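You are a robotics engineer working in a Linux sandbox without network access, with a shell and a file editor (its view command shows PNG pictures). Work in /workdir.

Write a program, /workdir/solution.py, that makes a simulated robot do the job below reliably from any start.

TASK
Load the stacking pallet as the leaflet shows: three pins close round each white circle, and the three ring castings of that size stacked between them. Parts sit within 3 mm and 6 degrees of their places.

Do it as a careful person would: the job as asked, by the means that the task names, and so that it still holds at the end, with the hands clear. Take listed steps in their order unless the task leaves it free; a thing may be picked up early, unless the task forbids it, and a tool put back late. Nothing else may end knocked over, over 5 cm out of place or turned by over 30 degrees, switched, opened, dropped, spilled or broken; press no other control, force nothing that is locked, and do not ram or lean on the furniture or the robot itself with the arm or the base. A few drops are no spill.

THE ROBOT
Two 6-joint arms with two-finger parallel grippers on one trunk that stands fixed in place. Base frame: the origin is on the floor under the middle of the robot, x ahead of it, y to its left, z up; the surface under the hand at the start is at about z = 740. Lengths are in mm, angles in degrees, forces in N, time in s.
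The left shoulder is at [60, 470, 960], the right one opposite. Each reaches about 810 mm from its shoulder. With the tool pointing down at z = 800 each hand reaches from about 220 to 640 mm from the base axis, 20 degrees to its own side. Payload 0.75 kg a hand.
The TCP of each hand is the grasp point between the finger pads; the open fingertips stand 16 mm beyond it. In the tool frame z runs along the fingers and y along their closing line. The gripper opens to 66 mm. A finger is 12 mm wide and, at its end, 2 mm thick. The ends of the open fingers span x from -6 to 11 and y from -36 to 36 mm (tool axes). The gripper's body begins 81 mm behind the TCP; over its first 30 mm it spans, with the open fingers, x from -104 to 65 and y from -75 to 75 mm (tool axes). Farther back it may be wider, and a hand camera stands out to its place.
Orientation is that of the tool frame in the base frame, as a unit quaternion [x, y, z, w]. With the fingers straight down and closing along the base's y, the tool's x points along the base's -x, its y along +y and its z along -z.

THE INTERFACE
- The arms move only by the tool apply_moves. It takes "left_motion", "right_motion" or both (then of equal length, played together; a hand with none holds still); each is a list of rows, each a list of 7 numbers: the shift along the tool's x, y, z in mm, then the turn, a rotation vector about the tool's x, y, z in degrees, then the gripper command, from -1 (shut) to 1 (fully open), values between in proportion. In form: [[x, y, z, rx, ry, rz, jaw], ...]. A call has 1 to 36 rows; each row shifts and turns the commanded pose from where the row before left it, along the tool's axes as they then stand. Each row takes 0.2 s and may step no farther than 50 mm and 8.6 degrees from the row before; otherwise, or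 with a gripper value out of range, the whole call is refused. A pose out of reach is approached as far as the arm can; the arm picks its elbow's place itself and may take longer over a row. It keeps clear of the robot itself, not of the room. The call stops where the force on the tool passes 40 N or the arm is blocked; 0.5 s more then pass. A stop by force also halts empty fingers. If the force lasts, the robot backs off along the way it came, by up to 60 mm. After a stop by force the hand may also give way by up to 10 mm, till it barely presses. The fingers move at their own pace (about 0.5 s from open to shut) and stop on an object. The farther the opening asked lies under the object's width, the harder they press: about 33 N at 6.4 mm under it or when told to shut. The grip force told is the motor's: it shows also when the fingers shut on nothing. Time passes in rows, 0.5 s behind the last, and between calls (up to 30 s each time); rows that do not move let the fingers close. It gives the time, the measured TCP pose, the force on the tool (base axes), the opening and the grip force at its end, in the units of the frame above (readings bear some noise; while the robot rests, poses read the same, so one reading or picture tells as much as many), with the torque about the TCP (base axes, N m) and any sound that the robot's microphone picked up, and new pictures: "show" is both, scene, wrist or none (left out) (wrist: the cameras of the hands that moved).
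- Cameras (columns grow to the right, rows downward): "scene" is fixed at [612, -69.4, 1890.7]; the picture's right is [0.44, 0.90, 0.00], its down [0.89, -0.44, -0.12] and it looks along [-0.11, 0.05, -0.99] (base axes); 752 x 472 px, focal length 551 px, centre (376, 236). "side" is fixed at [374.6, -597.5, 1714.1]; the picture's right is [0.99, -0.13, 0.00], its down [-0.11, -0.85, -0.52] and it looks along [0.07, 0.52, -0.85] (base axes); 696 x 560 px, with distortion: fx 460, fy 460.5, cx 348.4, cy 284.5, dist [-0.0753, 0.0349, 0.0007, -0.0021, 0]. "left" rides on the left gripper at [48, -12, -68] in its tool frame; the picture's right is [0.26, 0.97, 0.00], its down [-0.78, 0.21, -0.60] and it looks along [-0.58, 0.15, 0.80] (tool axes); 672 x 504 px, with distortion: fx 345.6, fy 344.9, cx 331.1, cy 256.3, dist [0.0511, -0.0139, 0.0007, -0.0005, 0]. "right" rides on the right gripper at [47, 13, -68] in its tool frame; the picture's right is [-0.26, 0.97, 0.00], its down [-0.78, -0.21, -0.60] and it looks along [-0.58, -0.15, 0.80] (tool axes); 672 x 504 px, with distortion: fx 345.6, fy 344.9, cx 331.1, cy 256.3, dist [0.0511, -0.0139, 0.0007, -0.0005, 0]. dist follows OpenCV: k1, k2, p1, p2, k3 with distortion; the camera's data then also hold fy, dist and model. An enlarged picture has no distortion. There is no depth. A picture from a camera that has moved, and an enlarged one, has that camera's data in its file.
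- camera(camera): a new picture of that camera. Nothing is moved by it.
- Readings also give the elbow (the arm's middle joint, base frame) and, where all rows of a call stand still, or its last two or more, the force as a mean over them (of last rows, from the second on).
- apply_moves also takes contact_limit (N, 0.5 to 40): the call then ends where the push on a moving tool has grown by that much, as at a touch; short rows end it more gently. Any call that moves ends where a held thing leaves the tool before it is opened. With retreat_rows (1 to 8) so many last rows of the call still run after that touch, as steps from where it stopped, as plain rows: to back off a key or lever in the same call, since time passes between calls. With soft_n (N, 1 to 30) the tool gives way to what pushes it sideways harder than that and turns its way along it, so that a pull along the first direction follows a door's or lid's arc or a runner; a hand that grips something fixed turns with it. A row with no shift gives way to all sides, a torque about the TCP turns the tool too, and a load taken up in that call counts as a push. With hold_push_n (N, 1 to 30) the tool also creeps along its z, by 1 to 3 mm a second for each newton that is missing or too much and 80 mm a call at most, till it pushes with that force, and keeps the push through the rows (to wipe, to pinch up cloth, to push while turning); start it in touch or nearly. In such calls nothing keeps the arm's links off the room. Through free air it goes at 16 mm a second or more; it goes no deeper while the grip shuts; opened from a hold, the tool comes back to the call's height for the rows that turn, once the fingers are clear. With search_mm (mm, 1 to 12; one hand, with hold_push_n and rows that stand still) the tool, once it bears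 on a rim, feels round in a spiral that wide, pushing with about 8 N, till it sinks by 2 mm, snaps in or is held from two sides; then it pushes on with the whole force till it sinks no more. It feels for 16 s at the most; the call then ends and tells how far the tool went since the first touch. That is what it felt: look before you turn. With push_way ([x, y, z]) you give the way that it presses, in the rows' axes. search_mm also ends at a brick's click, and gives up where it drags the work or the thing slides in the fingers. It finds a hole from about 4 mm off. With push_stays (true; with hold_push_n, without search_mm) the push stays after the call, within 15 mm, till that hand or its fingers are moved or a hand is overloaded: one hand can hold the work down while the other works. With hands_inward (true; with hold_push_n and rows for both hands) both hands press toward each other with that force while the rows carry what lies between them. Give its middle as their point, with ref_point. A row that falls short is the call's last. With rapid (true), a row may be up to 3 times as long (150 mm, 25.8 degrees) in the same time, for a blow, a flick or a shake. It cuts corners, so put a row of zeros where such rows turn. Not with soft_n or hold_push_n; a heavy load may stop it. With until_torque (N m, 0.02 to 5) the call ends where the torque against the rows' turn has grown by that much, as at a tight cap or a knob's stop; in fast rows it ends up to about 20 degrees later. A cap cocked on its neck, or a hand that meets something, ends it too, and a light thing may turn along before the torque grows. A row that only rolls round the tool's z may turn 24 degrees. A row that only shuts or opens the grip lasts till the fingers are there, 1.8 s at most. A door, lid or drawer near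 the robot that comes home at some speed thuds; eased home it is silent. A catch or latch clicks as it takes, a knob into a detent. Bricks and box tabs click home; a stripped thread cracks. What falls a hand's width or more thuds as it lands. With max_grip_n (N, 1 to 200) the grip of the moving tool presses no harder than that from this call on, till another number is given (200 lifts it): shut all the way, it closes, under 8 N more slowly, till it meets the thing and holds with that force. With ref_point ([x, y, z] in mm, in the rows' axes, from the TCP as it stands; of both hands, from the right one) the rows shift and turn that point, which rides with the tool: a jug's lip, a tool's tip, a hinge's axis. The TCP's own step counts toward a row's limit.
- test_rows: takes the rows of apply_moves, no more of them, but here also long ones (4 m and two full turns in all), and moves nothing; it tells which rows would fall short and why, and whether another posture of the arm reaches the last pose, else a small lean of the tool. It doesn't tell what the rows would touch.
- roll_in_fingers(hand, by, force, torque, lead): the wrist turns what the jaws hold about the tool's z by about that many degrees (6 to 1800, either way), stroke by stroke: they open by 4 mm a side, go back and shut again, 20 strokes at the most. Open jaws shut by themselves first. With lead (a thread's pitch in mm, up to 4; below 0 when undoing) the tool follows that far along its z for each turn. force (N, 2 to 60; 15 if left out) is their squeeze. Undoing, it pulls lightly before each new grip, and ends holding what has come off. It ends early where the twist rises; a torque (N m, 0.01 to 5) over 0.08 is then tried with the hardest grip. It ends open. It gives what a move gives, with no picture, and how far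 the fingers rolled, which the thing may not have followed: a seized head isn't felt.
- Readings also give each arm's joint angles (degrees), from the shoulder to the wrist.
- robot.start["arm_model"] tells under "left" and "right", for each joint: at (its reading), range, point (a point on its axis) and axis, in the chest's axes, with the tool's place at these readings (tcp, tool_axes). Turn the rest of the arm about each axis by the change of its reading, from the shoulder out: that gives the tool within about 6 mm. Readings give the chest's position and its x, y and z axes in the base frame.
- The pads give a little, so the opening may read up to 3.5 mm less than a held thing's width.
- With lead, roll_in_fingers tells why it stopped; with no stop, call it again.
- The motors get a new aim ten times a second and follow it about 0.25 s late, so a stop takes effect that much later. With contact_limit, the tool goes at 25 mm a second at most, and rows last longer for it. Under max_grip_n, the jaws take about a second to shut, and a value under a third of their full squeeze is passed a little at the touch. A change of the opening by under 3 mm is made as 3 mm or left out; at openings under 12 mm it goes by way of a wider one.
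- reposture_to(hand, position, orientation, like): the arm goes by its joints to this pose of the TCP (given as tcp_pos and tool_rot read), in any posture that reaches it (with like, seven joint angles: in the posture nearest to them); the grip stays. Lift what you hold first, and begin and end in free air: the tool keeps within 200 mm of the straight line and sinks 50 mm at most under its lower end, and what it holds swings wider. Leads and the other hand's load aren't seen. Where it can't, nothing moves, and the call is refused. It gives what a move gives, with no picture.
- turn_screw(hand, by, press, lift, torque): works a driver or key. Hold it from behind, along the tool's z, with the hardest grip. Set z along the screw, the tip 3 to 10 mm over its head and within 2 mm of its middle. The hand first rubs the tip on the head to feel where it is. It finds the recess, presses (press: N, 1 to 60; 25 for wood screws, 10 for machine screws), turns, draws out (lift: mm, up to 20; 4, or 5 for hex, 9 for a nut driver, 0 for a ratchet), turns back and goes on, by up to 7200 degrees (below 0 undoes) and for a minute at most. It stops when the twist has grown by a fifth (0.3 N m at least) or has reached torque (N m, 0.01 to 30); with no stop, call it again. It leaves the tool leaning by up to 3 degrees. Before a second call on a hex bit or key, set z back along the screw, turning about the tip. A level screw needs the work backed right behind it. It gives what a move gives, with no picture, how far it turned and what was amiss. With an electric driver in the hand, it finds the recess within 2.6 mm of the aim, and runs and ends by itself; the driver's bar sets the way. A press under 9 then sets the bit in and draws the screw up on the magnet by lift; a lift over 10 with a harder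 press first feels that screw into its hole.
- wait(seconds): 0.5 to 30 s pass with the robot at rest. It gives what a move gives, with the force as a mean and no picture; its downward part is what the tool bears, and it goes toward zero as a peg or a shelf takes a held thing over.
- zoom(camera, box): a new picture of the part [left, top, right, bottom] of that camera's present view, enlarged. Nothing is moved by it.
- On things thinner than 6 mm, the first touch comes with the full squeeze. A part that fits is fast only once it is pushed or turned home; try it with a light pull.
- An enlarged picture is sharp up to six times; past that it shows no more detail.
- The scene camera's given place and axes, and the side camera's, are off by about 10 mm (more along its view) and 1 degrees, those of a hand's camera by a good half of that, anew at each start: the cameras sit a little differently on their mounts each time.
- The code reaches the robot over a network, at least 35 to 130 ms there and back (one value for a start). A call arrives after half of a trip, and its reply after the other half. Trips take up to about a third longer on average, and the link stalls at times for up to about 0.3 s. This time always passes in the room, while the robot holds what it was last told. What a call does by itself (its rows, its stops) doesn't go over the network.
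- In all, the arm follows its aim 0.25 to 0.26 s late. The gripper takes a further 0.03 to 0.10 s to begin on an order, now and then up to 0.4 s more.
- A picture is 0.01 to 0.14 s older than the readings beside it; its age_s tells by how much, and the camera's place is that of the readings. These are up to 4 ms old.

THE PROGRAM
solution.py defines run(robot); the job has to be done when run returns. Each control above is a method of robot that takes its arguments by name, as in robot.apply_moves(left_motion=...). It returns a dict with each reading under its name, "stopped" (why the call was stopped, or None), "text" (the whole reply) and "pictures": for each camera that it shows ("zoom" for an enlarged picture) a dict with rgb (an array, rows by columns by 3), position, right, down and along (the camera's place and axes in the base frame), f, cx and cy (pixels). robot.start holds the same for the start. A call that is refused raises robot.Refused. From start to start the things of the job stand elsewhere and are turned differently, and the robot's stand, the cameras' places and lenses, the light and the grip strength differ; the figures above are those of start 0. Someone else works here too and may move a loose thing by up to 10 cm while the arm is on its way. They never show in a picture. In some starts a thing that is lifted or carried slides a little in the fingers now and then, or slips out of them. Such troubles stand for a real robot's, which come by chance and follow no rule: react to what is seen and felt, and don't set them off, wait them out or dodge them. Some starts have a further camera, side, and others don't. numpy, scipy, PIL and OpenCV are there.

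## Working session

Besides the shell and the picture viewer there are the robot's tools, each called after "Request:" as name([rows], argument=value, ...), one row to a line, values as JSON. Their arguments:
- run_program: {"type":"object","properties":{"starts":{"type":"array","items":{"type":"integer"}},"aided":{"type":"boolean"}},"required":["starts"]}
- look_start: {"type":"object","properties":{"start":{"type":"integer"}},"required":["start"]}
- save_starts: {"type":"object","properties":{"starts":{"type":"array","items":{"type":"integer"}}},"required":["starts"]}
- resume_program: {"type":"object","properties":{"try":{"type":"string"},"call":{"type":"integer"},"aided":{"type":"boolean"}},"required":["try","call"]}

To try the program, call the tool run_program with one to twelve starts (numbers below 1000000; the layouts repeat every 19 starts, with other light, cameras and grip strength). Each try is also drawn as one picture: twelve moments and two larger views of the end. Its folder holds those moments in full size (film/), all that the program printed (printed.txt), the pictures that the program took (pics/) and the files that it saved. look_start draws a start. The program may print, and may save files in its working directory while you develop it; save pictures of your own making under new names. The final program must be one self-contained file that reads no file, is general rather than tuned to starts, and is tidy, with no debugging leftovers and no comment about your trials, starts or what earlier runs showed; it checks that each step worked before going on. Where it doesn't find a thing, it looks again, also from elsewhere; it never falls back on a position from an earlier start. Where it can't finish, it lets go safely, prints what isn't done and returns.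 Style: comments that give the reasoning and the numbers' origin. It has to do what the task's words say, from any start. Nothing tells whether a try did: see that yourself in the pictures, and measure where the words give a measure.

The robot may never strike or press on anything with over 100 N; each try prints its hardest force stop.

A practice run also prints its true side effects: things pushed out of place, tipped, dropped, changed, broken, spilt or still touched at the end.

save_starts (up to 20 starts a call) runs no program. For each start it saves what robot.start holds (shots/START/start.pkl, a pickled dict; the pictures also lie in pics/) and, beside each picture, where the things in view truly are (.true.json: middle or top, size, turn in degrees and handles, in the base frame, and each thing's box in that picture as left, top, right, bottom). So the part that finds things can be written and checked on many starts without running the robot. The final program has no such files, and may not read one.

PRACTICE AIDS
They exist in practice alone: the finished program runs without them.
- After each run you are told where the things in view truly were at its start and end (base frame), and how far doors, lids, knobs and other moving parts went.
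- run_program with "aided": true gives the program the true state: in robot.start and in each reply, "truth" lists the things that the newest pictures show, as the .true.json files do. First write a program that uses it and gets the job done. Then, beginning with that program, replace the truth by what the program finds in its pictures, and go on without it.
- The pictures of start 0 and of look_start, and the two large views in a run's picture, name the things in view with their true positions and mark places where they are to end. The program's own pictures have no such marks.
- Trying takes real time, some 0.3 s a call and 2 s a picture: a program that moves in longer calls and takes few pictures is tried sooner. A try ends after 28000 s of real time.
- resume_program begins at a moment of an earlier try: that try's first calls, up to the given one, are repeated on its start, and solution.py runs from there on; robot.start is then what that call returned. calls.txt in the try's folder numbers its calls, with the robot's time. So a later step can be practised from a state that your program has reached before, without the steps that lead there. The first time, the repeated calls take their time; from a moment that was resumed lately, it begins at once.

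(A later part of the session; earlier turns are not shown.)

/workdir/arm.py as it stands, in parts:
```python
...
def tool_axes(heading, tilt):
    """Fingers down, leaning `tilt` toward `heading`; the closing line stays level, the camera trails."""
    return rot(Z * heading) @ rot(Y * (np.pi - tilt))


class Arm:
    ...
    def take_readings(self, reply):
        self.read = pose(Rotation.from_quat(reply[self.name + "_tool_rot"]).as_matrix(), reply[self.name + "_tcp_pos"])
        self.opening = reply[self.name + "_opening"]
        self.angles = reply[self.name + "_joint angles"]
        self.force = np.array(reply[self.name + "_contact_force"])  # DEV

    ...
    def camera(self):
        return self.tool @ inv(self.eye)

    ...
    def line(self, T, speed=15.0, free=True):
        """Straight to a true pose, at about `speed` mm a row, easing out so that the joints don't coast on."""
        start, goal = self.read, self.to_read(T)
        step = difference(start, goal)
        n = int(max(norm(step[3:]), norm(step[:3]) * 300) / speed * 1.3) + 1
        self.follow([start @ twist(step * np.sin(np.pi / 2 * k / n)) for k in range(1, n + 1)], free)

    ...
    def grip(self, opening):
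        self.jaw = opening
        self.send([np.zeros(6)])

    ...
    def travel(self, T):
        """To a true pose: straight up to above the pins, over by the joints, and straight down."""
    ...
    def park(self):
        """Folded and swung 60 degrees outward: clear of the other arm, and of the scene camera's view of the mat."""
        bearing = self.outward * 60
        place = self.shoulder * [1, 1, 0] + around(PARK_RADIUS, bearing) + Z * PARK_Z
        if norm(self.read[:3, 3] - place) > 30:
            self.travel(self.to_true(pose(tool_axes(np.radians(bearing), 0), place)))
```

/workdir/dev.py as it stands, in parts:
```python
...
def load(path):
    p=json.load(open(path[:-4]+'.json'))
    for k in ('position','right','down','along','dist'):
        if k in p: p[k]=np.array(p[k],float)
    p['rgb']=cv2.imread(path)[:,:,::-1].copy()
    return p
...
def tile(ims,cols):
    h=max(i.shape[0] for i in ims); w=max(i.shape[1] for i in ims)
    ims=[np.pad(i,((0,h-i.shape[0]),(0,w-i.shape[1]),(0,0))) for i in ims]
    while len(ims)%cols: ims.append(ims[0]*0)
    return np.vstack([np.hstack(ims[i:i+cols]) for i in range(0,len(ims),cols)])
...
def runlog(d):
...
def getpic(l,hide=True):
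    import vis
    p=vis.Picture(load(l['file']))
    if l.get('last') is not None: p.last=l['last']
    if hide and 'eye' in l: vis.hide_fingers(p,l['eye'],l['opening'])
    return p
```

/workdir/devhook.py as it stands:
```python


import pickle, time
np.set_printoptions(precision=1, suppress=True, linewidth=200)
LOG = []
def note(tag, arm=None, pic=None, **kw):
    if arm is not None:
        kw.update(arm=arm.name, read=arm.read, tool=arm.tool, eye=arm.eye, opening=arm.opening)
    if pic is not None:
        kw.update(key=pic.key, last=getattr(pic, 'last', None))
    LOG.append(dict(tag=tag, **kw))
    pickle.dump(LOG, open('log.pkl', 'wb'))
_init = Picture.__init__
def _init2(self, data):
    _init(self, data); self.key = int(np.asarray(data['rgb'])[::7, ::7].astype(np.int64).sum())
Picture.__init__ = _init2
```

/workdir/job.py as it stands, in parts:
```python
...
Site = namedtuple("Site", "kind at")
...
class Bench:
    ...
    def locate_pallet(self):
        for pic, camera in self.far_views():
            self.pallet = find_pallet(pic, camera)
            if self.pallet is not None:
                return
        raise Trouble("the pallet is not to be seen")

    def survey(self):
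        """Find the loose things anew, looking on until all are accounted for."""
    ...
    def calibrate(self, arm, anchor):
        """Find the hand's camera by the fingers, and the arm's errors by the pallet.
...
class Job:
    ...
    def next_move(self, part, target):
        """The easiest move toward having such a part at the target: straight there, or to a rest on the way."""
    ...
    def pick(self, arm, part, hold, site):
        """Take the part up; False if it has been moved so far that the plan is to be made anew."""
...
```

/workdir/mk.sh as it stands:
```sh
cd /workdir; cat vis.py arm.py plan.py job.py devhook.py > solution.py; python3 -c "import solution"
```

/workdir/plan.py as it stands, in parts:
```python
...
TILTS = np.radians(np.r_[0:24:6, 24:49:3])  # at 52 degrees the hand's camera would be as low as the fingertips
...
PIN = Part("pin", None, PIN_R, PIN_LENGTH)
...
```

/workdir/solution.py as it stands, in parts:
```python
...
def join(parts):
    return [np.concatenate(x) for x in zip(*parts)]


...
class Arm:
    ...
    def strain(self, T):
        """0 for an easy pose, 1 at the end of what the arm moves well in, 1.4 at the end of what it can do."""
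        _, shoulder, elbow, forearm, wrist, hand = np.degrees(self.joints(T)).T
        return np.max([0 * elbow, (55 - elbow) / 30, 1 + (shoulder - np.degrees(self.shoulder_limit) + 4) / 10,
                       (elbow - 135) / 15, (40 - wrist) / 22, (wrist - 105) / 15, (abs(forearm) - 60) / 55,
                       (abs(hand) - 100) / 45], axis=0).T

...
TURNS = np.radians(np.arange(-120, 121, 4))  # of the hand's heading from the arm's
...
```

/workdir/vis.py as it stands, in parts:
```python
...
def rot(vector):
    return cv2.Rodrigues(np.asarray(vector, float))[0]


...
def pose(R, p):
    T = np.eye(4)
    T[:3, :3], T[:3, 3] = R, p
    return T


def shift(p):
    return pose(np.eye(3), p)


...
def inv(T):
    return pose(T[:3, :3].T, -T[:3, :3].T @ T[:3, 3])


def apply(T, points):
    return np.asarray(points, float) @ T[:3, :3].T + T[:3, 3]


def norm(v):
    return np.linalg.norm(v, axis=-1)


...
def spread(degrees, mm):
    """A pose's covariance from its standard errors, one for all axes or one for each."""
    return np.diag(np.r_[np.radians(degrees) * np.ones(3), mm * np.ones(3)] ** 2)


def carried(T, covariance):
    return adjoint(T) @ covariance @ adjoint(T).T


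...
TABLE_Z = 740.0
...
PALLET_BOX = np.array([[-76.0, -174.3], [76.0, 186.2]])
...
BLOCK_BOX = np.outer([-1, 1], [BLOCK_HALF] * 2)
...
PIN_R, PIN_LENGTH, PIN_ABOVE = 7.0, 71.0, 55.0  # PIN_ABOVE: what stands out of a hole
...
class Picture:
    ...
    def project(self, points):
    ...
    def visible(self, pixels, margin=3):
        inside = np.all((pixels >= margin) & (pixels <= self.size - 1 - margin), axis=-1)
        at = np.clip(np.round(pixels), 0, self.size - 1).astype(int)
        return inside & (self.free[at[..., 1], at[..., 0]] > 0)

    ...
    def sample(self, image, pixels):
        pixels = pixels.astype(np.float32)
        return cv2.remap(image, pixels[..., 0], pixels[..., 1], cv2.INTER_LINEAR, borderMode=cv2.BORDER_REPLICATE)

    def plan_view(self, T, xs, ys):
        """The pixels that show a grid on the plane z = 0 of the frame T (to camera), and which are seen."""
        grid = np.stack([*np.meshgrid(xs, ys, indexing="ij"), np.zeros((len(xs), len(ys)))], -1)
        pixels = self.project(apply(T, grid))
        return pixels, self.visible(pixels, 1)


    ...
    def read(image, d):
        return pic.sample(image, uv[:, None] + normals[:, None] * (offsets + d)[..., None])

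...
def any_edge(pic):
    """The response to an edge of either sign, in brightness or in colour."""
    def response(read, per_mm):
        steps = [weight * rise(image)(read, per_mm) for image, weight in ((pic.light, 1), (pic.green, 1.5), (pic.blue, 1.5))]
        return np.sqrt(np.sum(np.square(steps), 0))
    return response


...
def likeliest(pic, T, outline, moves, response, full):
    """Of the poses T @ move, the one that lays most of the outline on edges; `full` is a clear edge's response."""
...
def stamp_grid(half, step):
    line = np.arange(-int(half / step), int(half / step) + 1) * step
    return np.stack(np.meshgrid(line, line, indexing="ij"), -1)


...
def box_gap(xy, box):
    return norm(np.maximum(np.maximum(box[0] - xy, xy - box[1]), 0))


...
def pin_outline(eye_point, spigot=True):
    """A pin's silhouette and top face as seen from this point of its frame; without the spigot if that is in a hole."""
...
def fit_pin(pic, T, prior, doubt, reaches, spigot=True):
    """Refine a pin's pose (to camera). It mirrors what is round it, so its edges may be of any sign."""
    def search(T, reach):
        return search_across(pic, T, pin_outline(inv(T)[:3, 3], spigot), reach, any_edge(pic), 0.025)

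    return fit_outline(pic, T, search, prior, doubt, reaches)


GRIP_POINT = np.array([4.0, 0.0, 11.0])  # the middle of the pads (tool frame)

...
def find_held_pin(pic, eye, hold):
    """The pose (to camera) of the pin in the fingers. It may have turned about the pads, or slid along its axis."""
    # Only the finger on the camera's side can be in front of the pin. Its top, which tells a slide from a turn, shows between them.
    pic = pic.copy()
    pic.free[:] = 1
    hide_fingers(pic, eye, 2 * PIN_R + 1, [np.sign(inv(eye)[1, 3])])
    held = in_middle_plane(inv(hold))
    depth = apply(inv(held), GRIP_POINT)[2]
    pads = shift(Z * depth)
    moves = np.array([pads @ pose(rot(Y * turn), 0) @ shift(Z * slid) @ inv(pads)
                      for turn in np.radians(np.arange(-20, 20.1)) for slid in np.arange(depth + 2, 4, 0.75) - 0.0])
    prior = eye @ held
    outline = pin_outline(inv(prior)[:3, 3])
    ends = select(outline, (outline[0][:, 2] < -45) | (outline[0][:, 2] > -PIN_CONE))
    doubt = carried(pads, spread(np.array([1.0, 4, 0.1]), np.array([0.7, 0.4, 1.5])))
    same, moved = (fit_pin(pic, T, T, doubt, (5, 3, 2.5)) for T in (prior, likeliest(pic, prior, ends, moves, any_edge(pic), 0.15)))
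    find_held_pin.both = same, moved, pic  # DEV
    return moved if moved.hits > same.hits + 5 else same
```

View /workdir/v/a.png

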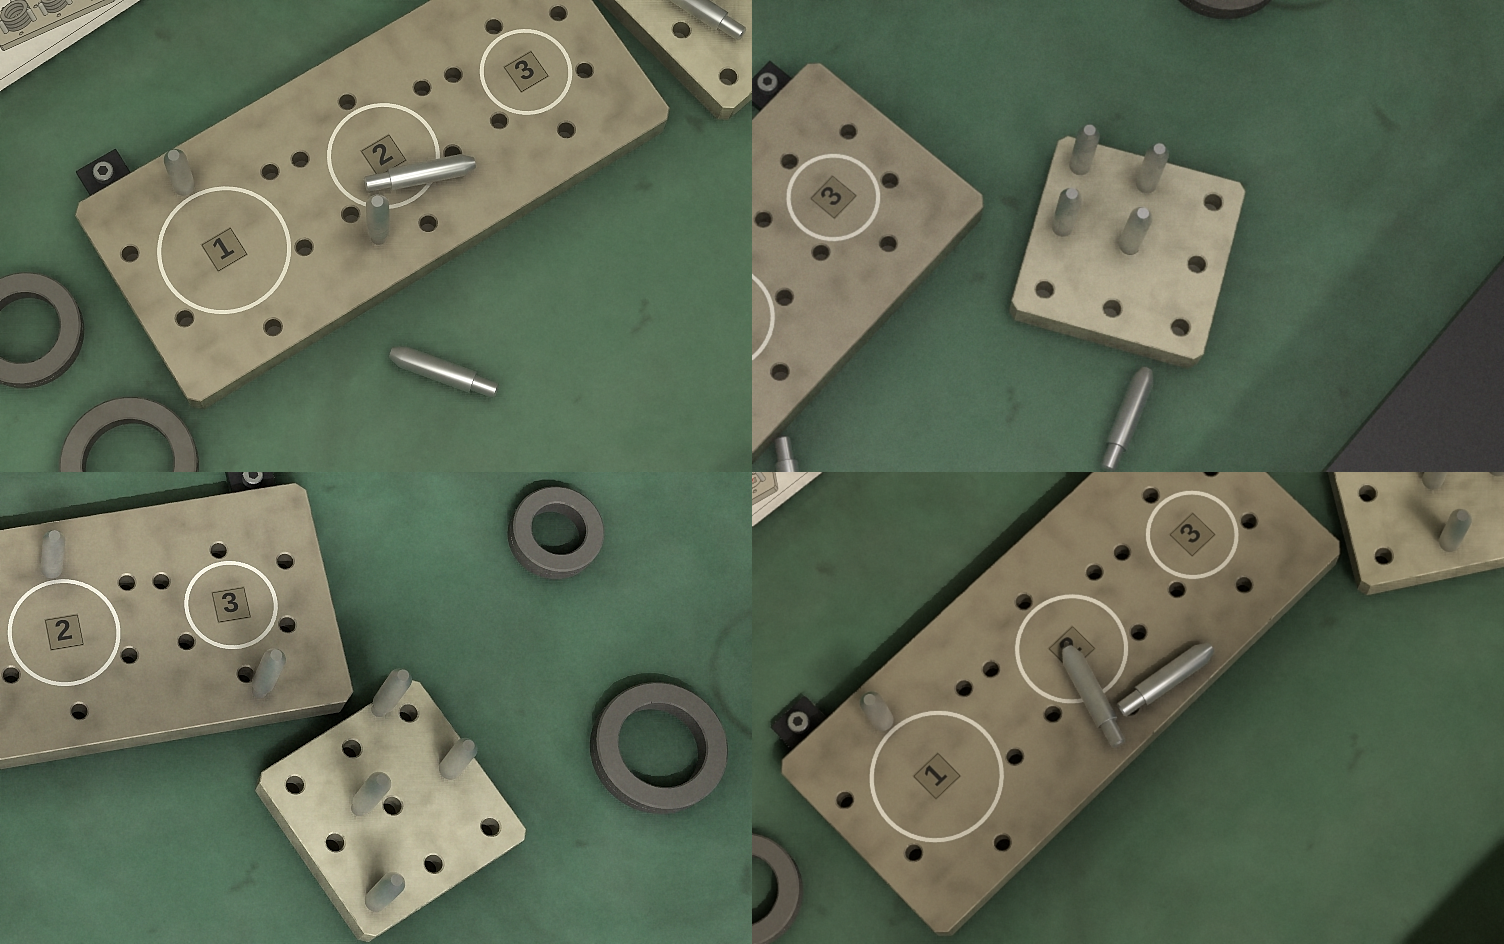

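View /workdir/v/b.png

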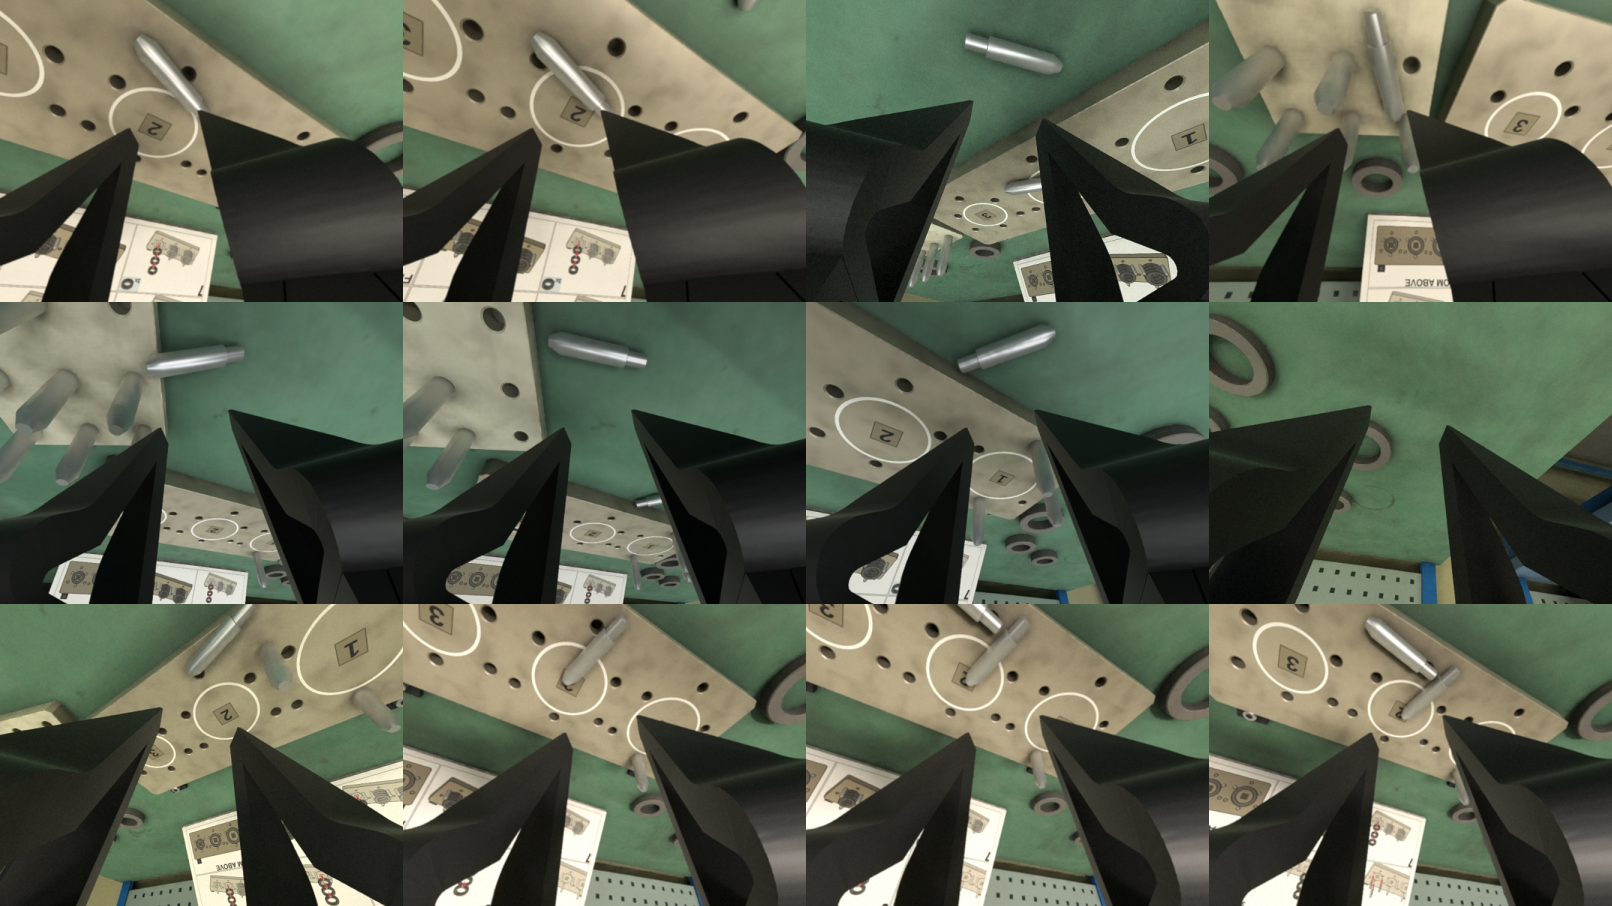

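```bash
cd /workdir && cp exp.py exp_drop.py && cat > exp.py <<'EOF'


def run(robot):
    job = Job(robot); bench = job.bench
    bench.locate_pallet()
    for arm in job.arms:
        bench.calibrate(arm, arm is job.arms[0]); arm.park()
    bench.survey()
    for n, depth in enumerate((13, 20)):
        PIN.holds = [pose(tool_axes(0, t), [0, 0, -depth] - tool_axes(0, t) @ GRIP_POINT) for t in TILTS if t > 0.6]
        move = job.next_move(PIN, Site("pallet", 12)); arm = move.arm
        assert job.pick(arm, PIN, move.hold, move.source)
        spot = np.array([370, -20 - 50 * n, 800.0])
        heading = np.arctan2(*(spot - arm.shoulder)[1::-1])
        R = tool_axes(heading, -0.3)
        arm.travel(pose(R, spot + Z * 30 - R @ GRIP_POINT))
        arm.line(pose(R, spot + Z * 5 - R @ GRIP_POINT))
        def show(tag, reply):
            arm.take_readings(reply)
            r = robot.camera(camera=arm.name)
            g = apply(arm.tool, GRIP_POINT)
            t = min([t for t in r["truth"] if "pin" in t["name"]], key=lambda t: norm(t["centre"] - g), default=None)
            print("PIV", depth, tag, arm.opening, reply[arm.name + "_finger_force"], t and (t["centre"] - g, t["tilt"]), reply["stopped"], reply["time"])
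        show("firm", robot.wait(seconds=0.5))
        for N in (6, 4, 3, 2, 1.5, 1):
            for rep in range(2):
                show(N, robot.apply_moves(**{arm.name + "_motion": [[0, 0, 0, 0, 0, 0, -1]] * 10}, max_grip_n=N))
        show(200, robot.apply_moves(**{arm.name + "_motion": [[0, 0, 0, 0, 0, 0, -1]] * 5}, max_grip_n=200))
        arm.part = None; arm.grip(30); arm.aim = None; arm.in_step = False; arm.park()
EOF
cat vis.py arm.py plan.py job.py devhook.py exp.py > solution.py && python3 -c "import solution"
```

```text
(no output)
```

Request:
run_program(starts=[1,9], aided=true)

```text
start 1: the program ran to its end; ended at 188 s after 100 calls; force stops 0; side effects: none; picture: runs/020_start1/film.png
truly, at the start (base frame, mm): locating pin middle [452.0, -223.0, 781.0], turned -82.0 degrees; locating pin middle [459.0, -267.0, 781.0], turned -82.0 degrees; locating pin middle [465.0, -310.0, 781.0], turned -82.0 degrees; locating pin middle [496.0, -217.0, 781.0], turned -82.0 degrees; locating pin middle [502.0, -261.0, 781.0], turned -82.0 degrees; locating pin middle [508.0, -304.0, 781.0], turned -82.0 degrees; locating pin middle [540.0, -211.0, 781.0], turned -82.0 degrees; locating pin middle [546.0, -254.0, 781.0], turned -82.0 degrees; locating pin middle [552.0, -298.0, 781.0], turned -82.0 degrees; large ring casting middle [436.0, 231.0, 748.0], turned -90.0 degrees; large ring casting middle [580.0, 385.0, 748.0], turned -50.0 degrees; large ring casting middle [464.0, -443.0, 748.0], turned -102.0 degrees; medium ring casting middle [329.0, 381.0, 748.0], turned -76.0 degrees; medium ring casting middle [546.0, 243.0, 748.0], turned -38.0 degrees; medium ring casting middle [650.0, -405.0, 748.0], turned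 -37.0 degrees; small ring casting middle [751.0, 392.0, 748.0], turned -85.0 degrees
truly, at the end (base frame, mm): locating pin middle [350.0, -52.0, 747.0], turned -34.0 degrees; locating pin middle [458.0, -268.0, 781.0], turned -81.0 degrees; locating pin middle [464.0, -311.0, 781.0], turned -81.0 degrees; locating pin middle [362.0, -83.0, 747.0], turned -38.0 degrees; locating pin middle [501.0, -261.0, 781.0], turned -81.0 degrees; locating pin middle [508.0, -305.0, 781.0], turned -81.0 degrees; locating pin middle [538.0, -211.0, 781.0], turned -81.0 degrees; locating pin middle [545.0, -255.0, 781.0], turned -81.0 degrees; locating pin middle [551.0, -298.0, 781.0], turned -81.0 degrees; large ring casting middle [436.0, 231.0, 748.0], turned -90.0 degrees; large ring casting middle [580.0, 385.0, 748.0], turned -50.0 degrees; large ring casting middle [464.0, -443.0, 748.0], turned -102.0 degrees; medium ring casting middle [329.0, 381.0, 748.0], turned -76.0 degrees; medium ring casting middle [546.0, 243.0, 748.0], turned -38.0 degrees; medium ring casting middle [650.0, -405.0, 748.0], turned -37.0 degrees; small ring casting middle [751.0, 392.0, 748.0], turned -85.0 degrees
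.0, 247.0), (1, 330.0, 385.0), (2, 740.0, 300.0), (2, 637.0, -220.0), (2, 752.0, 395.0), (1, 651.0, -402.0)]
plan pin Site(kind='pallet', at=12) direct 0.5 whole 0.5 right tilt 36 block 2 -> pallet 12
  block 51 0.98 [0.7] [-0.9  2.7]
  block 47 1.0 [-0.] [ 0. -0.]
  pin 56 0.82 [-0.1 -0. ] [ 0.9 -0.4 -1.2]
  grip at [-1.4 -0.  -1.1]
  lifted 12.7 12.7 32.4
  held 60 0.95 [-0.1 -1.6] [-0.1  0.  -0.4]
PIV 13 firm 12.7 32.3 (array([ -8.3, -15.8, -12.9]), 54) None 72.9
PIV 13 6 13.5 7.9 (array([ -8.4, -16.3, -13.3]), 54) None 75.6
PIV 13 6 13.5 8.5 (array([ -8.1, -15.6, -13. ]), 54) None 78.3
PIV 13 4 13.5 4.7 (array([ -8.2, -16.5, -12.8]), 54) None 80.9
PIV 13 4 13.5 4.4 (array([ -8.1, -15.7, -13.1]), 54) None 83.6
PIV 13 3 13.5 3.6 (array([ -8.1, -15.9, -13.2]), 54) None 86.3
PIV 13 3 13.5 4.0 (array([ -8.1, -16.1, -13.3]), 54) None 89.0
PIV 13 2 13.5 3.9 (array([ -8.1, -16.2, -13.4]), 54) None 91.7
PIV 13 2 13.5 4.1 (array([ -8. , -16.3, -12.6]), 54) None 94.3
PIV 13 1.5 13.8 3.5 (array([ -8.6, -16.2, -12.9]), 55) None 97.0
PIV 13 1.5 13.8 2.9 (array([ -8.8, -16.5, -12.6]), 55) None 99.7
PIV 13 1 13.8 3.3 (array([ -8.7, -15.6, -13.2]), 55) None 102.4
PIV 13 1 13.8 3.3 (array([ -8.8, -15.8, -12.7]), 54) None 105.0
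PIV 13 200 12.7 33.2 (array([ -8.2, -16.2, -13.1]), 54) None 106.7
plan pin Site(kind='pallet', at=12) direct 0.4 whole 0.4 right tilt 36 block 5 -> pallet 12
  block 54 1.0 [-0.] [-0.   0.4]
  block 20 1.0 [0.] [-0.1 -0. ]
  pin 59 0.84 [ 0. -0.] [ 0.9 -0.2 -0.7]
  grip at [ 0.4 -0.1  0.9]
  lifted 12.7 12.7 32.8
  held 57 0.98 [-0.2 -1.8] [-0.1  0.2 -0.1]
PIV 20 firm 12.7 33.5 (array([ -7.7, -13.3,  -9.7]), 54) None 142.9
PIV 20 6 13.2 8.4 (array([ -7.7, -13.2,  -8.8]), 54) None 145.5
PIV 20 6 13.2 8.8 (array([ -7.6, -13. ,  -9.3]), 54) None 148.2
PIV 20 4 13.5 4.1 (array([ -7.5, -12.8,  -8.9]), 54) None 150.9
PIV 20 4 13.5 4.1 (array([ -7.3, -13.4,  -9.5]), 54) None 153.6
PIV 20 3 13.5 4.5 (array([ -7.1, -13.2,  -9.5]), 54) None 156.3
PIV 20 3 13.5 4.7 (array([ -7. , -13. , -10.1]), 54) None 159.0
PIV 20 2 13.5 4.1 (array([ -8.1, -12.8,  -9.5]), 54) None 161.6
PIV 20 2 13.5 4.6 (array([ -8. , -12.6,  -9.2]), 54) None 164.3
PIV 20 1.5 13.8 3.1 (array([ -7.6, -13.2,  -9.4]), 55) None 167.1
PIV 20 1.5 13.8 3.2 (array([ -7.7, -13.2,  -9.2]), 55) None 169.8
PIV 20 1 13.8 4.0 (array([ -7.7, -13.2,  -9.1]), 55) None 172.4
PIV 20 1 13.8 3.2 (array([ -7.8, -13.2,  -8.9]), 55) None 175.1
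PIV 20 200 12.7 33.2 (array([ -8. , -13. ,  -9.8]), 55) None 176.8

start 9: the program ran to its end; ended at 196 s after 101 calls; force stops 0; side effects: none; picture: runs/020_start9/film.png
truly, at the start (base frame, mm): locating pin middle [318.0, -164.0, 781.0], turned -67.0 degrees; locating pin middle [336.0, -204.0, 781.0], turned -67.0 degrees; locating pin middle [353.0, -245.0, 781.0], turned -67.0 degrees; locating pin middle [359.0, -147.0, 781.0], turned -67.0 degrees; locating pin middle [376.0, -187.0, 781.0], turned -67.0 degrees; locating pin middle [394.0, -227.0, 781.0], turned -67.0 degrees; locating pin middle [399.0, -129.0, 781.0], turned -67.0 degrees; locating pin middle [417.0, -170.0, 781.0], turned -67.0 degrees; locating pin middle [434.0, -210.0, 781.0], turned -67.0 degrees; large ring casting middle [408.0, 264.0, 748.0], turned -116.0 degrees; large ring casting middle [575.0, 414.0, 748.0], turned -17.0 degrees; large ring casting middle [384.0, -369.0, 748.0], turned 12.0 degrees; medium ring casting middle [347.0, 390.0, 748.0], turned -100.0 degrees; medium ring casting middle [535.0, 245.0, 748.0], turned -20.0 degrees; medium ring casting middle [646.0, -385.0, 748.0], turned -123.0 degrees; small ring casting middle [714.0, 420.0, 748.0], turned -74.0 degrees
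truly, at the end (base frame, mm): locating pin middle [318.0, -164.0, 781.0], turned -67.0 degrees; locating pin middle [336.0, -204.0, 781.0], turned -67.0 degrees; locating pin middle [353.0, -245.0, 781.0], turned -67.0 degrees; locating pin middle [362.0, -34.0, 747.0], turned -35.0 degrees; locating pin middle [376.0, -187.0, 781.0], turned -67.0 degrees; locating pin middle [394.0, -227.0, 781.0], turned -67.0 degrees; locating pin middle [354.0, -93.0, 747.0], turned -38.0 degrees; locating pin middle [417.0, -170.0, 781.0], turned -67.0 degrees; locating pin middle [434.0, -210.0, 781.0], turned -67.0 degrees; large ring casting middle [408.0, 264.0, 748.0], turned -116.0 degrees; large ring casting middle [575.0, 414.0, 748.0], turned -17.0 degrees; large ring casting middle [384.0, -369.0, 748.0], turned 12.0 degrees; medium ring casting middle [347.0, 390.0, 748.0], turned -100.0 degrees; medium ring casting middle [535.0, 245.0, 748.0], turned -20.0 degrees; medium ring casting middle [646.0, -385.0, 748.0], turned -123.0 degrees; small ring casting middle [714.0, 420.0, 748.0], turned -74.0 degrees
.0, 242.0), (1, 346.0, 387.0), (1, 644.0, -389.0), (2, 536.0, -343.0), (2, 658.0, 291.0), (2, 712.0, 417.0), (0, 573.0, 411.0), (0, 407.0, 261.0)]
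plan pin Site(kind='pallet', at=12) direct 0.7 whole 0.7 right tilt 36 block 5 -> pallet 12
  block 42 1.0 [0.3] [ 0.4 -0.9]
  block 12 1.0   pin 39 0.83 [-0.3  0.3] [ 0.4  0.4 -0.7]
  grip at [ 0.1 -0.   1.1]
  lifted 12.8 12.8 28.1
  held 60 0.79 [ 0.3 -0.8] [ 0.1  0.  -0.5]
PIV 13 firm 12.8 27.9 (array([-10.8, -14.1, -15.3]), 54) None 72.1
PIV 13 6 13.4 7.7 (array([-10.9, -13.9, -14.5]), 54) None 74.9
PIV 13 6 13.4 7.2 (array([-10.8, -13.6, -15.1]), 54) None 77.7
PIV 13 4 13.8 3.4 (array([-10.7, -13.8, -14.4]), 54) None 80.5
PIV 13 4 13.8 3.4 (array([-10.9, -13.8, -14.4]), 54) None 83.3
PIV 13 3 13.8 3.4 (array([-11.1, -13.9, -15.4]), 54) None 86.3
PIV 13 3 13.8 3.5 (array([-10.2, -13.9, -15.3]), 54) None 89.2
PIV 13 2 13.8 3.5 (array([-10.3, -13.9, -15.1]), 54) None 92.0
PIV 13 2 13.8 3.7 (array([-10.4, -13.9, -15. ]), 54) None 94.8
PIV 13 1.5 13.8 3.5 (array([-10.5, -13.8, -14.8]), 54) None 97.6
PIV 13 1.5 13.8 3.1 (array([-10.5, -13.8, -14.7]), 54) None 100.4
PIV 13 1 13.8 2.8 (array([ -9. , -12.3, -17.8]), 45) None 103.2
PIV 13 1 13.6 2.9 (array([ -6. ,  -9.3, -21.9]), 32) None 106.1
PIV 13 200 12.9 27.6 (array([ -6.5,  -8.7, -21.1]), 32) None 107.9
plan pin Site(kind='pallet', at=12) direct 0.4 whole 0.4 right tilt 36 block 8 -> pallet 12
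  block 36 1.0 [-0.] [-0.1  0.2]
  block 6 1.0   pin 43 0.84 [0. 0.] [ 0.1  0.4 -0.8]
  grip at [-1.3 -0.7  1.5]
  lifted 12.9 12.9 28.3
  held 68 0.83 [1.2 0.3] [ 0.7 -0.4 -0.1]
PIV 20 firm 12.9 28.1 (array([ -7.1,  -8.5, -12.9]), 54) None 149.7
PIV 20 6 13.4 6.9 (array([ -7.2,  -9. , -13. ]), 54) None 152.5
PIV 20 6 13.4 6.9 (array([ -7.7,  -7.9, -12.9]), 54) None 155.4
PIV 20 4 13.6 3.2 (array([ -6.8,  -8.3, -12.6]), 53) None 158.2
PIV 20 4 13.6 3.1 (array([ -6.9,  -8.2, -12.4]), 53) None 161.0
PIV 20 3 13.6 3.0 (array([ -6.9,  -8.1, -13.2]), 53) None 163.8
PIV 20 3 13.6 2.9 (array([ -7. ,  -8.1, -13. ]), 53) None 166.6
PIV 20 2 13.6 3.1 (array([ -7.1,  -8. , -12.9]), 53) None 169.4
PIV 20 2 13.6 2.8 (array([ -7.2,  -7.9, -12.7]), 53) None 172.2
PIV 20 1.5 13.6 3.1 (array([ -7.2,  -7.9, -12.5]), 53) None 175.1
PIV 20 1.5 13.6 2.8 (array([ -7.3,  -7.9, -12.4]), 53) None 177.9
PIV 20 1 13.6 3.4 (array([ -7.4,  -8.3, -13. ]), 53) None 180.7
PIV 20 1 13.6 2.9 (array([ -7.4,  -8. , -12.8]), 53) None 183.5
PIV 20 200 12.9 27.1 (array([ -6.5,  -7.7, -13.3]), 53) None 185.3
```

```bash
cd /workdir && sh mk.sh && cat > t13.py <<'EOF'
from dev import *
from solution import *
class Rb: pass
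r=Rb(); r.start=pickle.load(open('shots/1/start.pkl','rb'))
arm=Arm(r,'right'); print(arm.links,arm.shoulder,np.degrees(arm.shoulder_limit))
for z in (790,755):
  print('z',z)
  for d in (300,350,400,450,500,550,600,650,700,750):
    out=[]
    for t in (-36,-24,-12,0,24,36,48,54,60,66,72,80):
        T=np.array([pose(tool_axes(turn,np.radians(t)),arm.shoulder*[1,1,0]+[d,0,z]-tool_axes(turn,np.radians(t))@GRIP_POINT) for turn in TURNS])
        s=arm.strain(T); k=s.argmin(); out.append('%3d:%.1f(%4d)'%(t,s[k],np.degrees(TURNS[k])))
    print(d,' '.join(out))
EOF
python3 t13.py
```

```text
[305.9 300.  199.7] [  59.9 -470.   960. ] 81.24761490880506
z 790
300 -36:0.0(-112) -24:0.0(-104) -12:0.0( -84)   0:0.1(   0)  24:0.3( -59)  36:0.9( -59)  48:1.2( -88)  54:1.2( -96)  60:1.3(-100)  66:1.3(-104)  72:1.3(-112)  80:1.2( -20)
350 -36:0.0(-116) -24:0.0(-108) -12:0.0(-100)   0:0.0(-100)  24:0.2( -59)  36:0.7( -52)  48:1.0( -80)  54:1.1( -92)  60:1.1( -96)  66:1.2(-104)  72:1.2(-108)  80:1.2(-116)
400 -36:0.0(-119) -24:0.0(-116) -12:0.0(-116)   0:0.0(-100)  24:0.1( -59)  36:0.5( -44)  48:0.9( -76)  54:0.9( -88)  60:1.0( -96)  66:1.0(-104)  72:1.0(-112)  80:1.0(-116)
450 -36:0.0(-119) -24:0.0(-119) -12:0.0(-116)   0:0.0(-100)  24:0.0( -64)  36:0.3(  48)  48:0.7( -72)  54:0.8( -84)  60:0.8( -96)  66:0.8(-112)  72:0.8(-104)  80:0.9( -96)
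500 -36:0.0(-119) -24:0.0(-119) -12:0.0(-112)   0:0.0(-100)  24:0.0( -72)  36:0.1( -48)  48:0.5( -64)  54:0.6( -84)  60:0.6( -96)  66:0.7( -92)  72:0.7( -88)  80:0.8( -80)
550 -36:0.0(-119) -24:0.0(-119) -12:0.0(-108)   0:0.2(-108)  24:0.0( -76)  36:0.0( -59)  48:0.3( -56)  54:0.4( -80)  60:0.5( -76)  66:0.5( -76)  72:0.6( -72)  80:0.8( -68)
600 -36:0.1(-119) -24:0.4(-119) -12:0.7(-119)   0:1.3(-119)  24:0.0( -36)  36:0.0( -52)  48:0.1( -48)  54:0.2( -59)  60:0.4( -59)  66:0.5( -59)  72:0.6( -56)  80:0.8( -52)
650 -36:1.3(-119) -24:2.0(-119) -12:1.9(-119)   0:1.9(-119)  24:0.5(   0)  36:0.1( -28)  48:0.1( -40)  54:0.1( -44)  60:0.3( -44)  66:0.5( -44)  72:0.6( -44)  80:0.9( -40)
700 -36:2.3(   0) -24:2.1(-119) -12:1.9(-119)   0:1.9(-119)  24:2.0(   0)  36:0.7(   0)  48:0.4(  24)  54:0.5( -28)  60:0.5( -28)  66:0.7( -28)  72:0.9( -32)  80:1.1( -28)
750 -36:2.3(   0) -24:2.1(-119) -12:2.0(-119)   0:1.9(-119)  24:2.0(   0)  36:2.2(   0)  48:1.5(   0)  54:1.1(   0)  60:1.2( -12)  66:1.1( -12)  72:1.2( -12)  80:1.5(  12)
z 755
300 -36:0.0(-108) -24:0.0( -92) -12:0.0( -59)   0:0.4(   0)  24:0.6( -59)  36:1.1( -80)  48:1.2( -96)  54:1.3(-100)  60:1.3(-108)  66:1.4(-112)  72:1.3( -24)  80:1.2( -24)
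350 -36:0.0(-108) -24:0.0(-100) -12:0.0( -80)   0:0.2(   0)  24:0.4( -64)  36:0.9( -72)  48:1.1( -88)  54:1.2( -96)  60:1.2(-104)  66:1.2(-108)  72:1.2(-112)  80:1.2(-119)
400 -36:0.0(-116) -24:0.0(-108) -12:0.0(-100)   0:0.0(-100)  24:0.2(  64)  36:0.7( -59)  48:0.9( -84)  54:1.0( -92)  60:1.0(-100)  66:1.1(-108)  72:1.1(-116)  80:1.1(-104)
450 -36:0.0(-119) -24:0.0(-116) -12:0.0(-116)   0:0.0(-100)  24:0.0(  64)  36:0.4( -48)  48:0.8( -80)  54:0.8( -88)  60:0.9(-100)  66:0.9(-104)  72:0.9( -96)  80:1.0( -88)
500 -36:0.0(-119) -24:0.0(-119) -12:0.0(-112)   0:0.0(-100)  24:0.0( -68)  36:0.2(  48)  48:0.6( -72)  54:0.7( -92)  60:0.7( -88)  66:0.8( -84)  72:0.8( -80)  80:1.0( -72)
550 -36:0.0(-119) -24:0.0(-119) -12:0.0(-108)   0:0.2(-104)  24:0.0( -76)  36:0.0( -52)  48:0.4( -68)  54:0.5( -76)  60:0.6( -72)  66:0.7( -68)  72:0.8( -64)  80:0.9( -59)
600 -36:0.2(-119) -24:0.4(-119) -12:0.7(-119)   0:1.3(-119)  24:0.0( -36)  36:0.0( -52)  48:0.2( -56)  54:0.3( -56)  60:0.5( -56)  66:0.6( -52)  72:0.7( -52)  80:1.0( -48)
650 -36:1.7(-119) -24:2.4(   0) -12:2.2(-119)   0:2.2(-119)  24:0.5(   0)  36:0.2( -32)  48:0.2( -36)  54:0.3( -36)  60:0.5( -40)  66:0.7( -40)  72:0.9( -36)  80:1.1( -32)
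700 -36:2.5(   0) -24:2.3(   0) -12:2.2(-119)   0:2.2(-119)  24:2.3(-119)  36:0.9(   0)  48:0.7( -20)  54:0.8( -24)  60:0.8( -20)  66:0.9( -24)  72:1.1( -24)  80:1.4( -20)
750 -36:2.5(   0) -24:2.3(   0) -12:2.2(-119)   0:2.2(-119)  24:2.3(-119)  36:2.5(-119)  48:2.0(   0)  54:1.6(   0)  60:1.6(  -8)  66:1.6(  -4)  72:1.7(  -8)  80:2.0(  -4)
```

```bash
cd /workdir && python3 - <<'EOF'
s=open('vis.py').read()
old=s[s.index("GRIP_POINT = np.array([4.0"):]
new='''def leaning(heading, lean):
    """A turn that leans z toward this heading and keeps y level."""
    return pose(rot(Z * heading) @ rot(Y * lean), 0)


def search_pin(pic, prior, degrees, mm, spigot=True, count=1500):
    """Find a pin whose pose is known only to these standard errors (about its middle), by trying poses drawn from them."""
    middle, doubt = shift(-Z * PIN_LENGTH / 2), spread(np.array(degrees), np.array(mm))
    outline = pin_outline(inv(prior)[:3, 3], spigot)
    fits = []
    for steps in np.random.default_rng(0).normal(0, np.diag(doubt) ** 0.5, (4, count, 6)):
        moves = np.tile(np.eye(4), (count, 1, 1))
        moves[:, :3, :3], moves[:, :3, 3] = Rotation.from_rotvec(steps[:, :3]).as_matrix(), steps[:, 3:]
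        T = likeliest(pic, prior, outline, middle @ moves @ inv(middle), any_edge(pic), 0.15)
        fits.append(fit_pin(pic, T, prior, carried(middle, doubt), (8, 4, 2.5), spigot))
    return max(fits, key=lambda fit: fit.hits)


def bar_candidates(pic, camera, xs, ys, z):
    """Where two straight edges run a pin's width apart at about this height: (point, heading), the clearest first."""
    pixels, seen = pic.plan_view(inv(camera) @ shift(Z * z), xs, ys)
    planes = np.dstack([pic.sample(pic.light, pixels), 1.5 * pic.sample(pic.green, pixels), 1.5 * pic.sample(pic.blue, pixels)])
    slopes = np.stack(np.gradient(planes, axis=(0, 1)), -1)
    headings, scores = np.radians(np.arange(0, 180, 4)), []
    for heading in headings:
        R = rot(Z * heading)[:2, :2].astype(np.float32)
        along, across = np.moveaxis(np.sqrt(np.sum((slopes.reshape(-1, 2) @ R).reshape(slopes.shape) ** 2, 2)), -1, 0)
        edge = np.clip((across - along) / 0.04, 0, 1) * seen
        u, v = np.moveaxis(stamp_grid(24, xs[1] - xs[0]) @ R, -1, 0)
        stamps = [(abs(u) < 21) * np.maximum(1.2 - abs(v - side * PIN_R), 0) for side in (1, -1)]
        scores.append(np.minimum(*(cv2.filter2D(edge, -1, (stamp / stamp.sum()).astype(np.float32)) for stamp in stamps)))
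    score = np.max(scores, 0)
    found = []
    while len(found) < 5 and score.max() > 0.45:
        i, j = np.unravel_index(score.argmax(), score.shape)
        found.append((np.array([xs[i], ys[j], z]), headings[np.argmax([s[i, j] for s in scores])]))
        score[np.hypot(xs[:, None] - xs[i], ys - ys[j]) < 25] = 0
    return found


def find_lying_pins(pic, camera, centre, reach, floor):
    """The poses of the pins that lie within reach of this point, in a far view. floor(point): the height of what is under it."""
    pins = []
    for point, heading in bar_candidates(pic, camera, *(np.arange(c - reach, c + reach) for c in centre[:2]), TABLE_Z + 19):
        sight = point - camera[:3, 3]
        point = point + sight * (floor(point) + PIN_R - point[2]) / sight[2]
        # Either way round; one end may rest on an edge.
        priors = [shift(point) @ leaning(heading, lean) @ shift(Z * PIN_LENGTH / 2) for lean in (np.pi / 2, -np.pi / 2)]
        fit = max((search_pin(pic, inv(camera) @ T, [2, 10, 0.1], [3, 1.5, 7], count=400) for T in priors), key=lambda fit: fit.hits)
        print("  lying", point, fit.hits, round(fit.share, 2))  # DEV
        if fit.share > 0.72 and fit.hits > 50:
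            pins.append(camera @ fit.pose)
    return pins


'''+old.replace(" - 0.0]","]").replace("np.arange(depth + 2, 4, 0.75)","np.arange(depth + 2, 6, 0.75)")
s=s.replace(old,new)
open('vis.py','w').write(s)
EOF
cat > t14.py <<'EOF'
from dev import *; from vis import *; import sys,vis,io,contextlib
ims=[]
for s in (1,3,4,7,8,9):
    L=[l for l in runlog(f'runs/019_start{s}') if l['tag']=='dropzoom'][0::2]
    for l in L:
        p=getpic(l); cam=l['camera']
        def floor(q):
            return 764 if box_gap(apply(inv(l['P']),q)[:2],PALLET_BOX)==0 else 762 if box_gap(apply(inv(l['B']),q)[:2],BLOCK_BOX)==0 else 740
        t0=time.time(); o=io.StringIO()
        with contextlib.redirect_stdout(o): pins=find_lying_pins(p,cam,l['at'],190,floor)
        tr=[t for t in l['truth'] if t['tilt']>30 and p.visible(p.project(apply(inv(cam),t['centre'])),20)]
        print(s,'%.1fs'%(time.time()-t0),'true',[(t['centre'],t['tilt']) for t in tr])
        print('    found',[(apply(T,-Z*35.5).round().tolist(),round(np.degrees(np.arccos(T[2,2])))) for T in pins], [x.split(']')[1] for x in o.getvalue().split('\n') if x])
EOF
python3 t14.py
```

```text
1 1.6s true [([474.0, -10.0, 771.0], 90)]
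    found [] [' 49 0.58', ' 41 0.49', ' 39 0.46', ' 45 0.54', ' 41 0.49']
1 1.5s true [([495.0, -18.0, 771.0], 90), ([383.0, 35.0, 747.0], 90)]
    found [([384.0, 39.0, 745.0], 103)] [' 82 0.98', ' 53 0.58', ' 47 0.56', ' 42 0.5', ' 50 0.56']
1 1.5s true [([495.0, -18.0, 771.0], 90)]
    found [] [' 47 0.52', ' 52 0.57', ' 42 0.5', ' 38 0.42', ' 41 0.45']
1 1.5s true [([495.0, -18.0, 771.0], 90), ([499.0, -234.0, 769.0], 90)]
    found [] [' 40 0.48', ' 55 0.6', ' 55 0.6', ' 40 0.44', ' 51 0.61']
1 1.5s true [([495.0, -18.0, 771.0], 90), ([498.0, -234.0, 769.0], 90)]
    found [] [' 40 0.48', ' 51 0.56', ' 45 0.49', ' 52 0.57', ' 41 0.49']
1 1.4s true [([495.0, -18.0, 771.0], 90), ([383.0, 35.0, 747.0], 90)]
    found [([384.0, 39.0, 745.0], 103)] [' 83 0.99', ' 41 0.45', ' 40 0.44', ' 39 0.46', ' 49 0.58']
1 1.4s true [([498.0, -234.0, 769.0], 90)]
    found [] [' 39 0.46', ' 52 0.57', ' 50 0.55', ' 47 0.56', ' 44 0.48']
1 1.4s true [([498.0, -234.0, 769.0], 90)]
    found [] [' 42 0.46', ' 36 0.43', ' 52 0.62', ' 48 0.57', ' 47 0.52']
3 1.4s true [([310.0, -241.0, 758.0], 66)]
    found [([302.0, -243.0, 747.0], 86)] [' 73 0.87', ' 56 0.67', ' 48 0.53', ' 53 0.58', ' 39 0.46']
3 1.5s true []
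    found [] [' 44 0.48', ' 46 0.51', ' 40 0.44', ' 44 0.49', ' 31 0.48']
3 1.4s true [([309.0, -241.0, 758.0], 67)]
    found [([301.0, -243.0, 747.0], 85)] [' 73 0.87', ' 44 0.53', ' 45 0.49', ' 50 0.55', ' 43 0.47']
3 1.4s true [([287.0, -231.0, 747.0], 90)]
    found [] [' 46 0.55', ' 40 0.48', ' 49 0.54', ' 48 0.57', ' 54 0.65']
3 1.5s true [([287.0, -231.0, 747.0], 90)]
    found [([282.0, -238.0, 747.0], 74)] [' 69 0.76', ' 40 0.48', ' 44 0.54', ' 40 0.48', ' 51 0.61']
4 1.5s true []
    found [] [' 40 0.48', ' 40 0.44', ' 31 0.34', ' 37 0.44', ' 32 0.35']
4 1.5s true []
    found [] [' 30 0.36', ' 33 0.36', ' 34 0.37', ' 35 0.38', ' 33 0.39']
4 1.4s true []
    found [] [' 38 0.45', ' 40 0.44', ' 48 0.53', ' 30 0.36', ' 32 0.35']
4 1.4s true []
    found [] [' 27 0.3', ' 27 0.32', ' 29 0.35', ' 45 0.54', ' 34 0.37']
4 1.5s true [([452.0, 23.0, 771.0], 90)]
    found [] [' 50 0.6', ' 47 0.56', ' 44 0.48', ' 28 0.35', ' 40 0.48']
7 1.4s true []
    found [] [' 40 0.48', ' 38 0.45', ' 39 0.46', ' 35 0.42', ' 38 0.42']
7 1.5s true []
    found [] [' 42 0.46', ' 38 0.45', ' 38 0.42', ' 40 0.44', ' 50 0.6']
7 1.4s true [([484.0, -51.0, 771.0], 90)]
    found [([486.0, -54.0, 773.0], 88)] [' 70 0.83', ' 40 0.48', ' 42 0.5', ' 43 0.47', ' 36 0.43']
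7 1.5s true [([487.0, -43.0, 771.0], 90), ([462.0, -83.0, 771.0], 90)]
    found [([464.0, -88.0, 771.0], 98), ([465.0, -87.0, 769.0], 105)] [' 79 0.94', ' 41 0.49', ' 61 0.73', ' 38 0.45', ' 38 0.45']
7 1.5s true []
    found [] [' 41 0.45', ' 42 0.5', ' 36 0.43', ' 52 0.57', ' 38 0.42']
8 1.4s true []
    found [] [' 50 0.6', ' 41 0.45', ' 50 0.55', ' 50 0.55', ' 37 0.41']
8 1.6s true []
    found [] [' 42 0.46', ' 41 0.59', ' 42 0.46', ' 44 0.54', ' 39 0.43']
8 1.6s true []
    found [] [' 44 0.48', ' 45 0.54', ' 44 0.48', ' 38 0.42', ' 35 0.42']
9 1.6s true []
    found [] [' 46 0.55', ' 50 0.55', ' 38 0.42', ' 42 0.46', ' 41 0.45']
9 1.5s true []
    found [] [' 44 0.48', ' 41 0.45', ' 38 0.42', ' 44 0.48', ' 48 0.53']
9 1.6s true []
    found [] [' 43 0.47', ' 45 0.49', ' 38 0.42', ' 44 0.48', ' 44 0.48']
9 1.5s true []
    found [] [' 45 0.49', ' 43 0.51', ' 52 0.57', ' 44 0.48', ' 39 0.43']
9 1.5s true []
    found [] [' 47 0.52', ' 46 0.51', ' 33 0.36', ' 44 0.48', ' 42 0.46']
```

```bash
cd /workdir && cat > t15.py <<'EOF'
from dev import *; from vis import *; import sys
ims=[]
for s,k in ((1,0),(1,6),(3,3),(4,4),(7,3),(3,0)):
    l=[l for l in runlog(f'runs/019_start{s}') if l['tag']=='dropzoom'][0::2][k]
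    p=getpic(l); cam=l['camera']
    t=[t for t in l['truth'] if t['tilt']>30 and t['centre'][2]>700 and p.visible(p.project(apply(inv(cam),t['centre'])),20)][0]
    c=np.array(t['centre']); xs,ys=(np.arange(v-55,v+55,0.5) for v in c[:2])
    px,seen=p.plan_view(inv(cam)@shift(Z*c[2]),xs,ys)
    rgb=p.sample(p.rgb,px)[:,:,::-1].astype(np.uint8)
    row=[rgb]
    for im,w in ((p.light,1),(p.green,3),(p.blue,3)):
        v=p.sample(im,px); row.append(np.dstack([np.clip(128+(v-np.median(v))*200*w,0,255).astype(np.uint8)]*3))
    im=np.hstack(row)
    for q,h in bar_candidates(p,cam,np.arange(c[0]-55,c[0]+55),np.arange(c[1]-55,c[1]+55),c[2]):
        a,b=[((q[:2]+u*np.array([np.cos(h),np.sin(h)])-[xs[0],ys[0]])*2)[::-1].astype(int) for u in (-20,20)]
        cv2.line(im,tuple(a.tolist()),tuple(b.tolist()),(0,0,255),1)
    ims.append(im)
cv2.imwrite('v/a.png',tile(ims,2))
EOF
python3 t15.py
```

```text
(no output)
```

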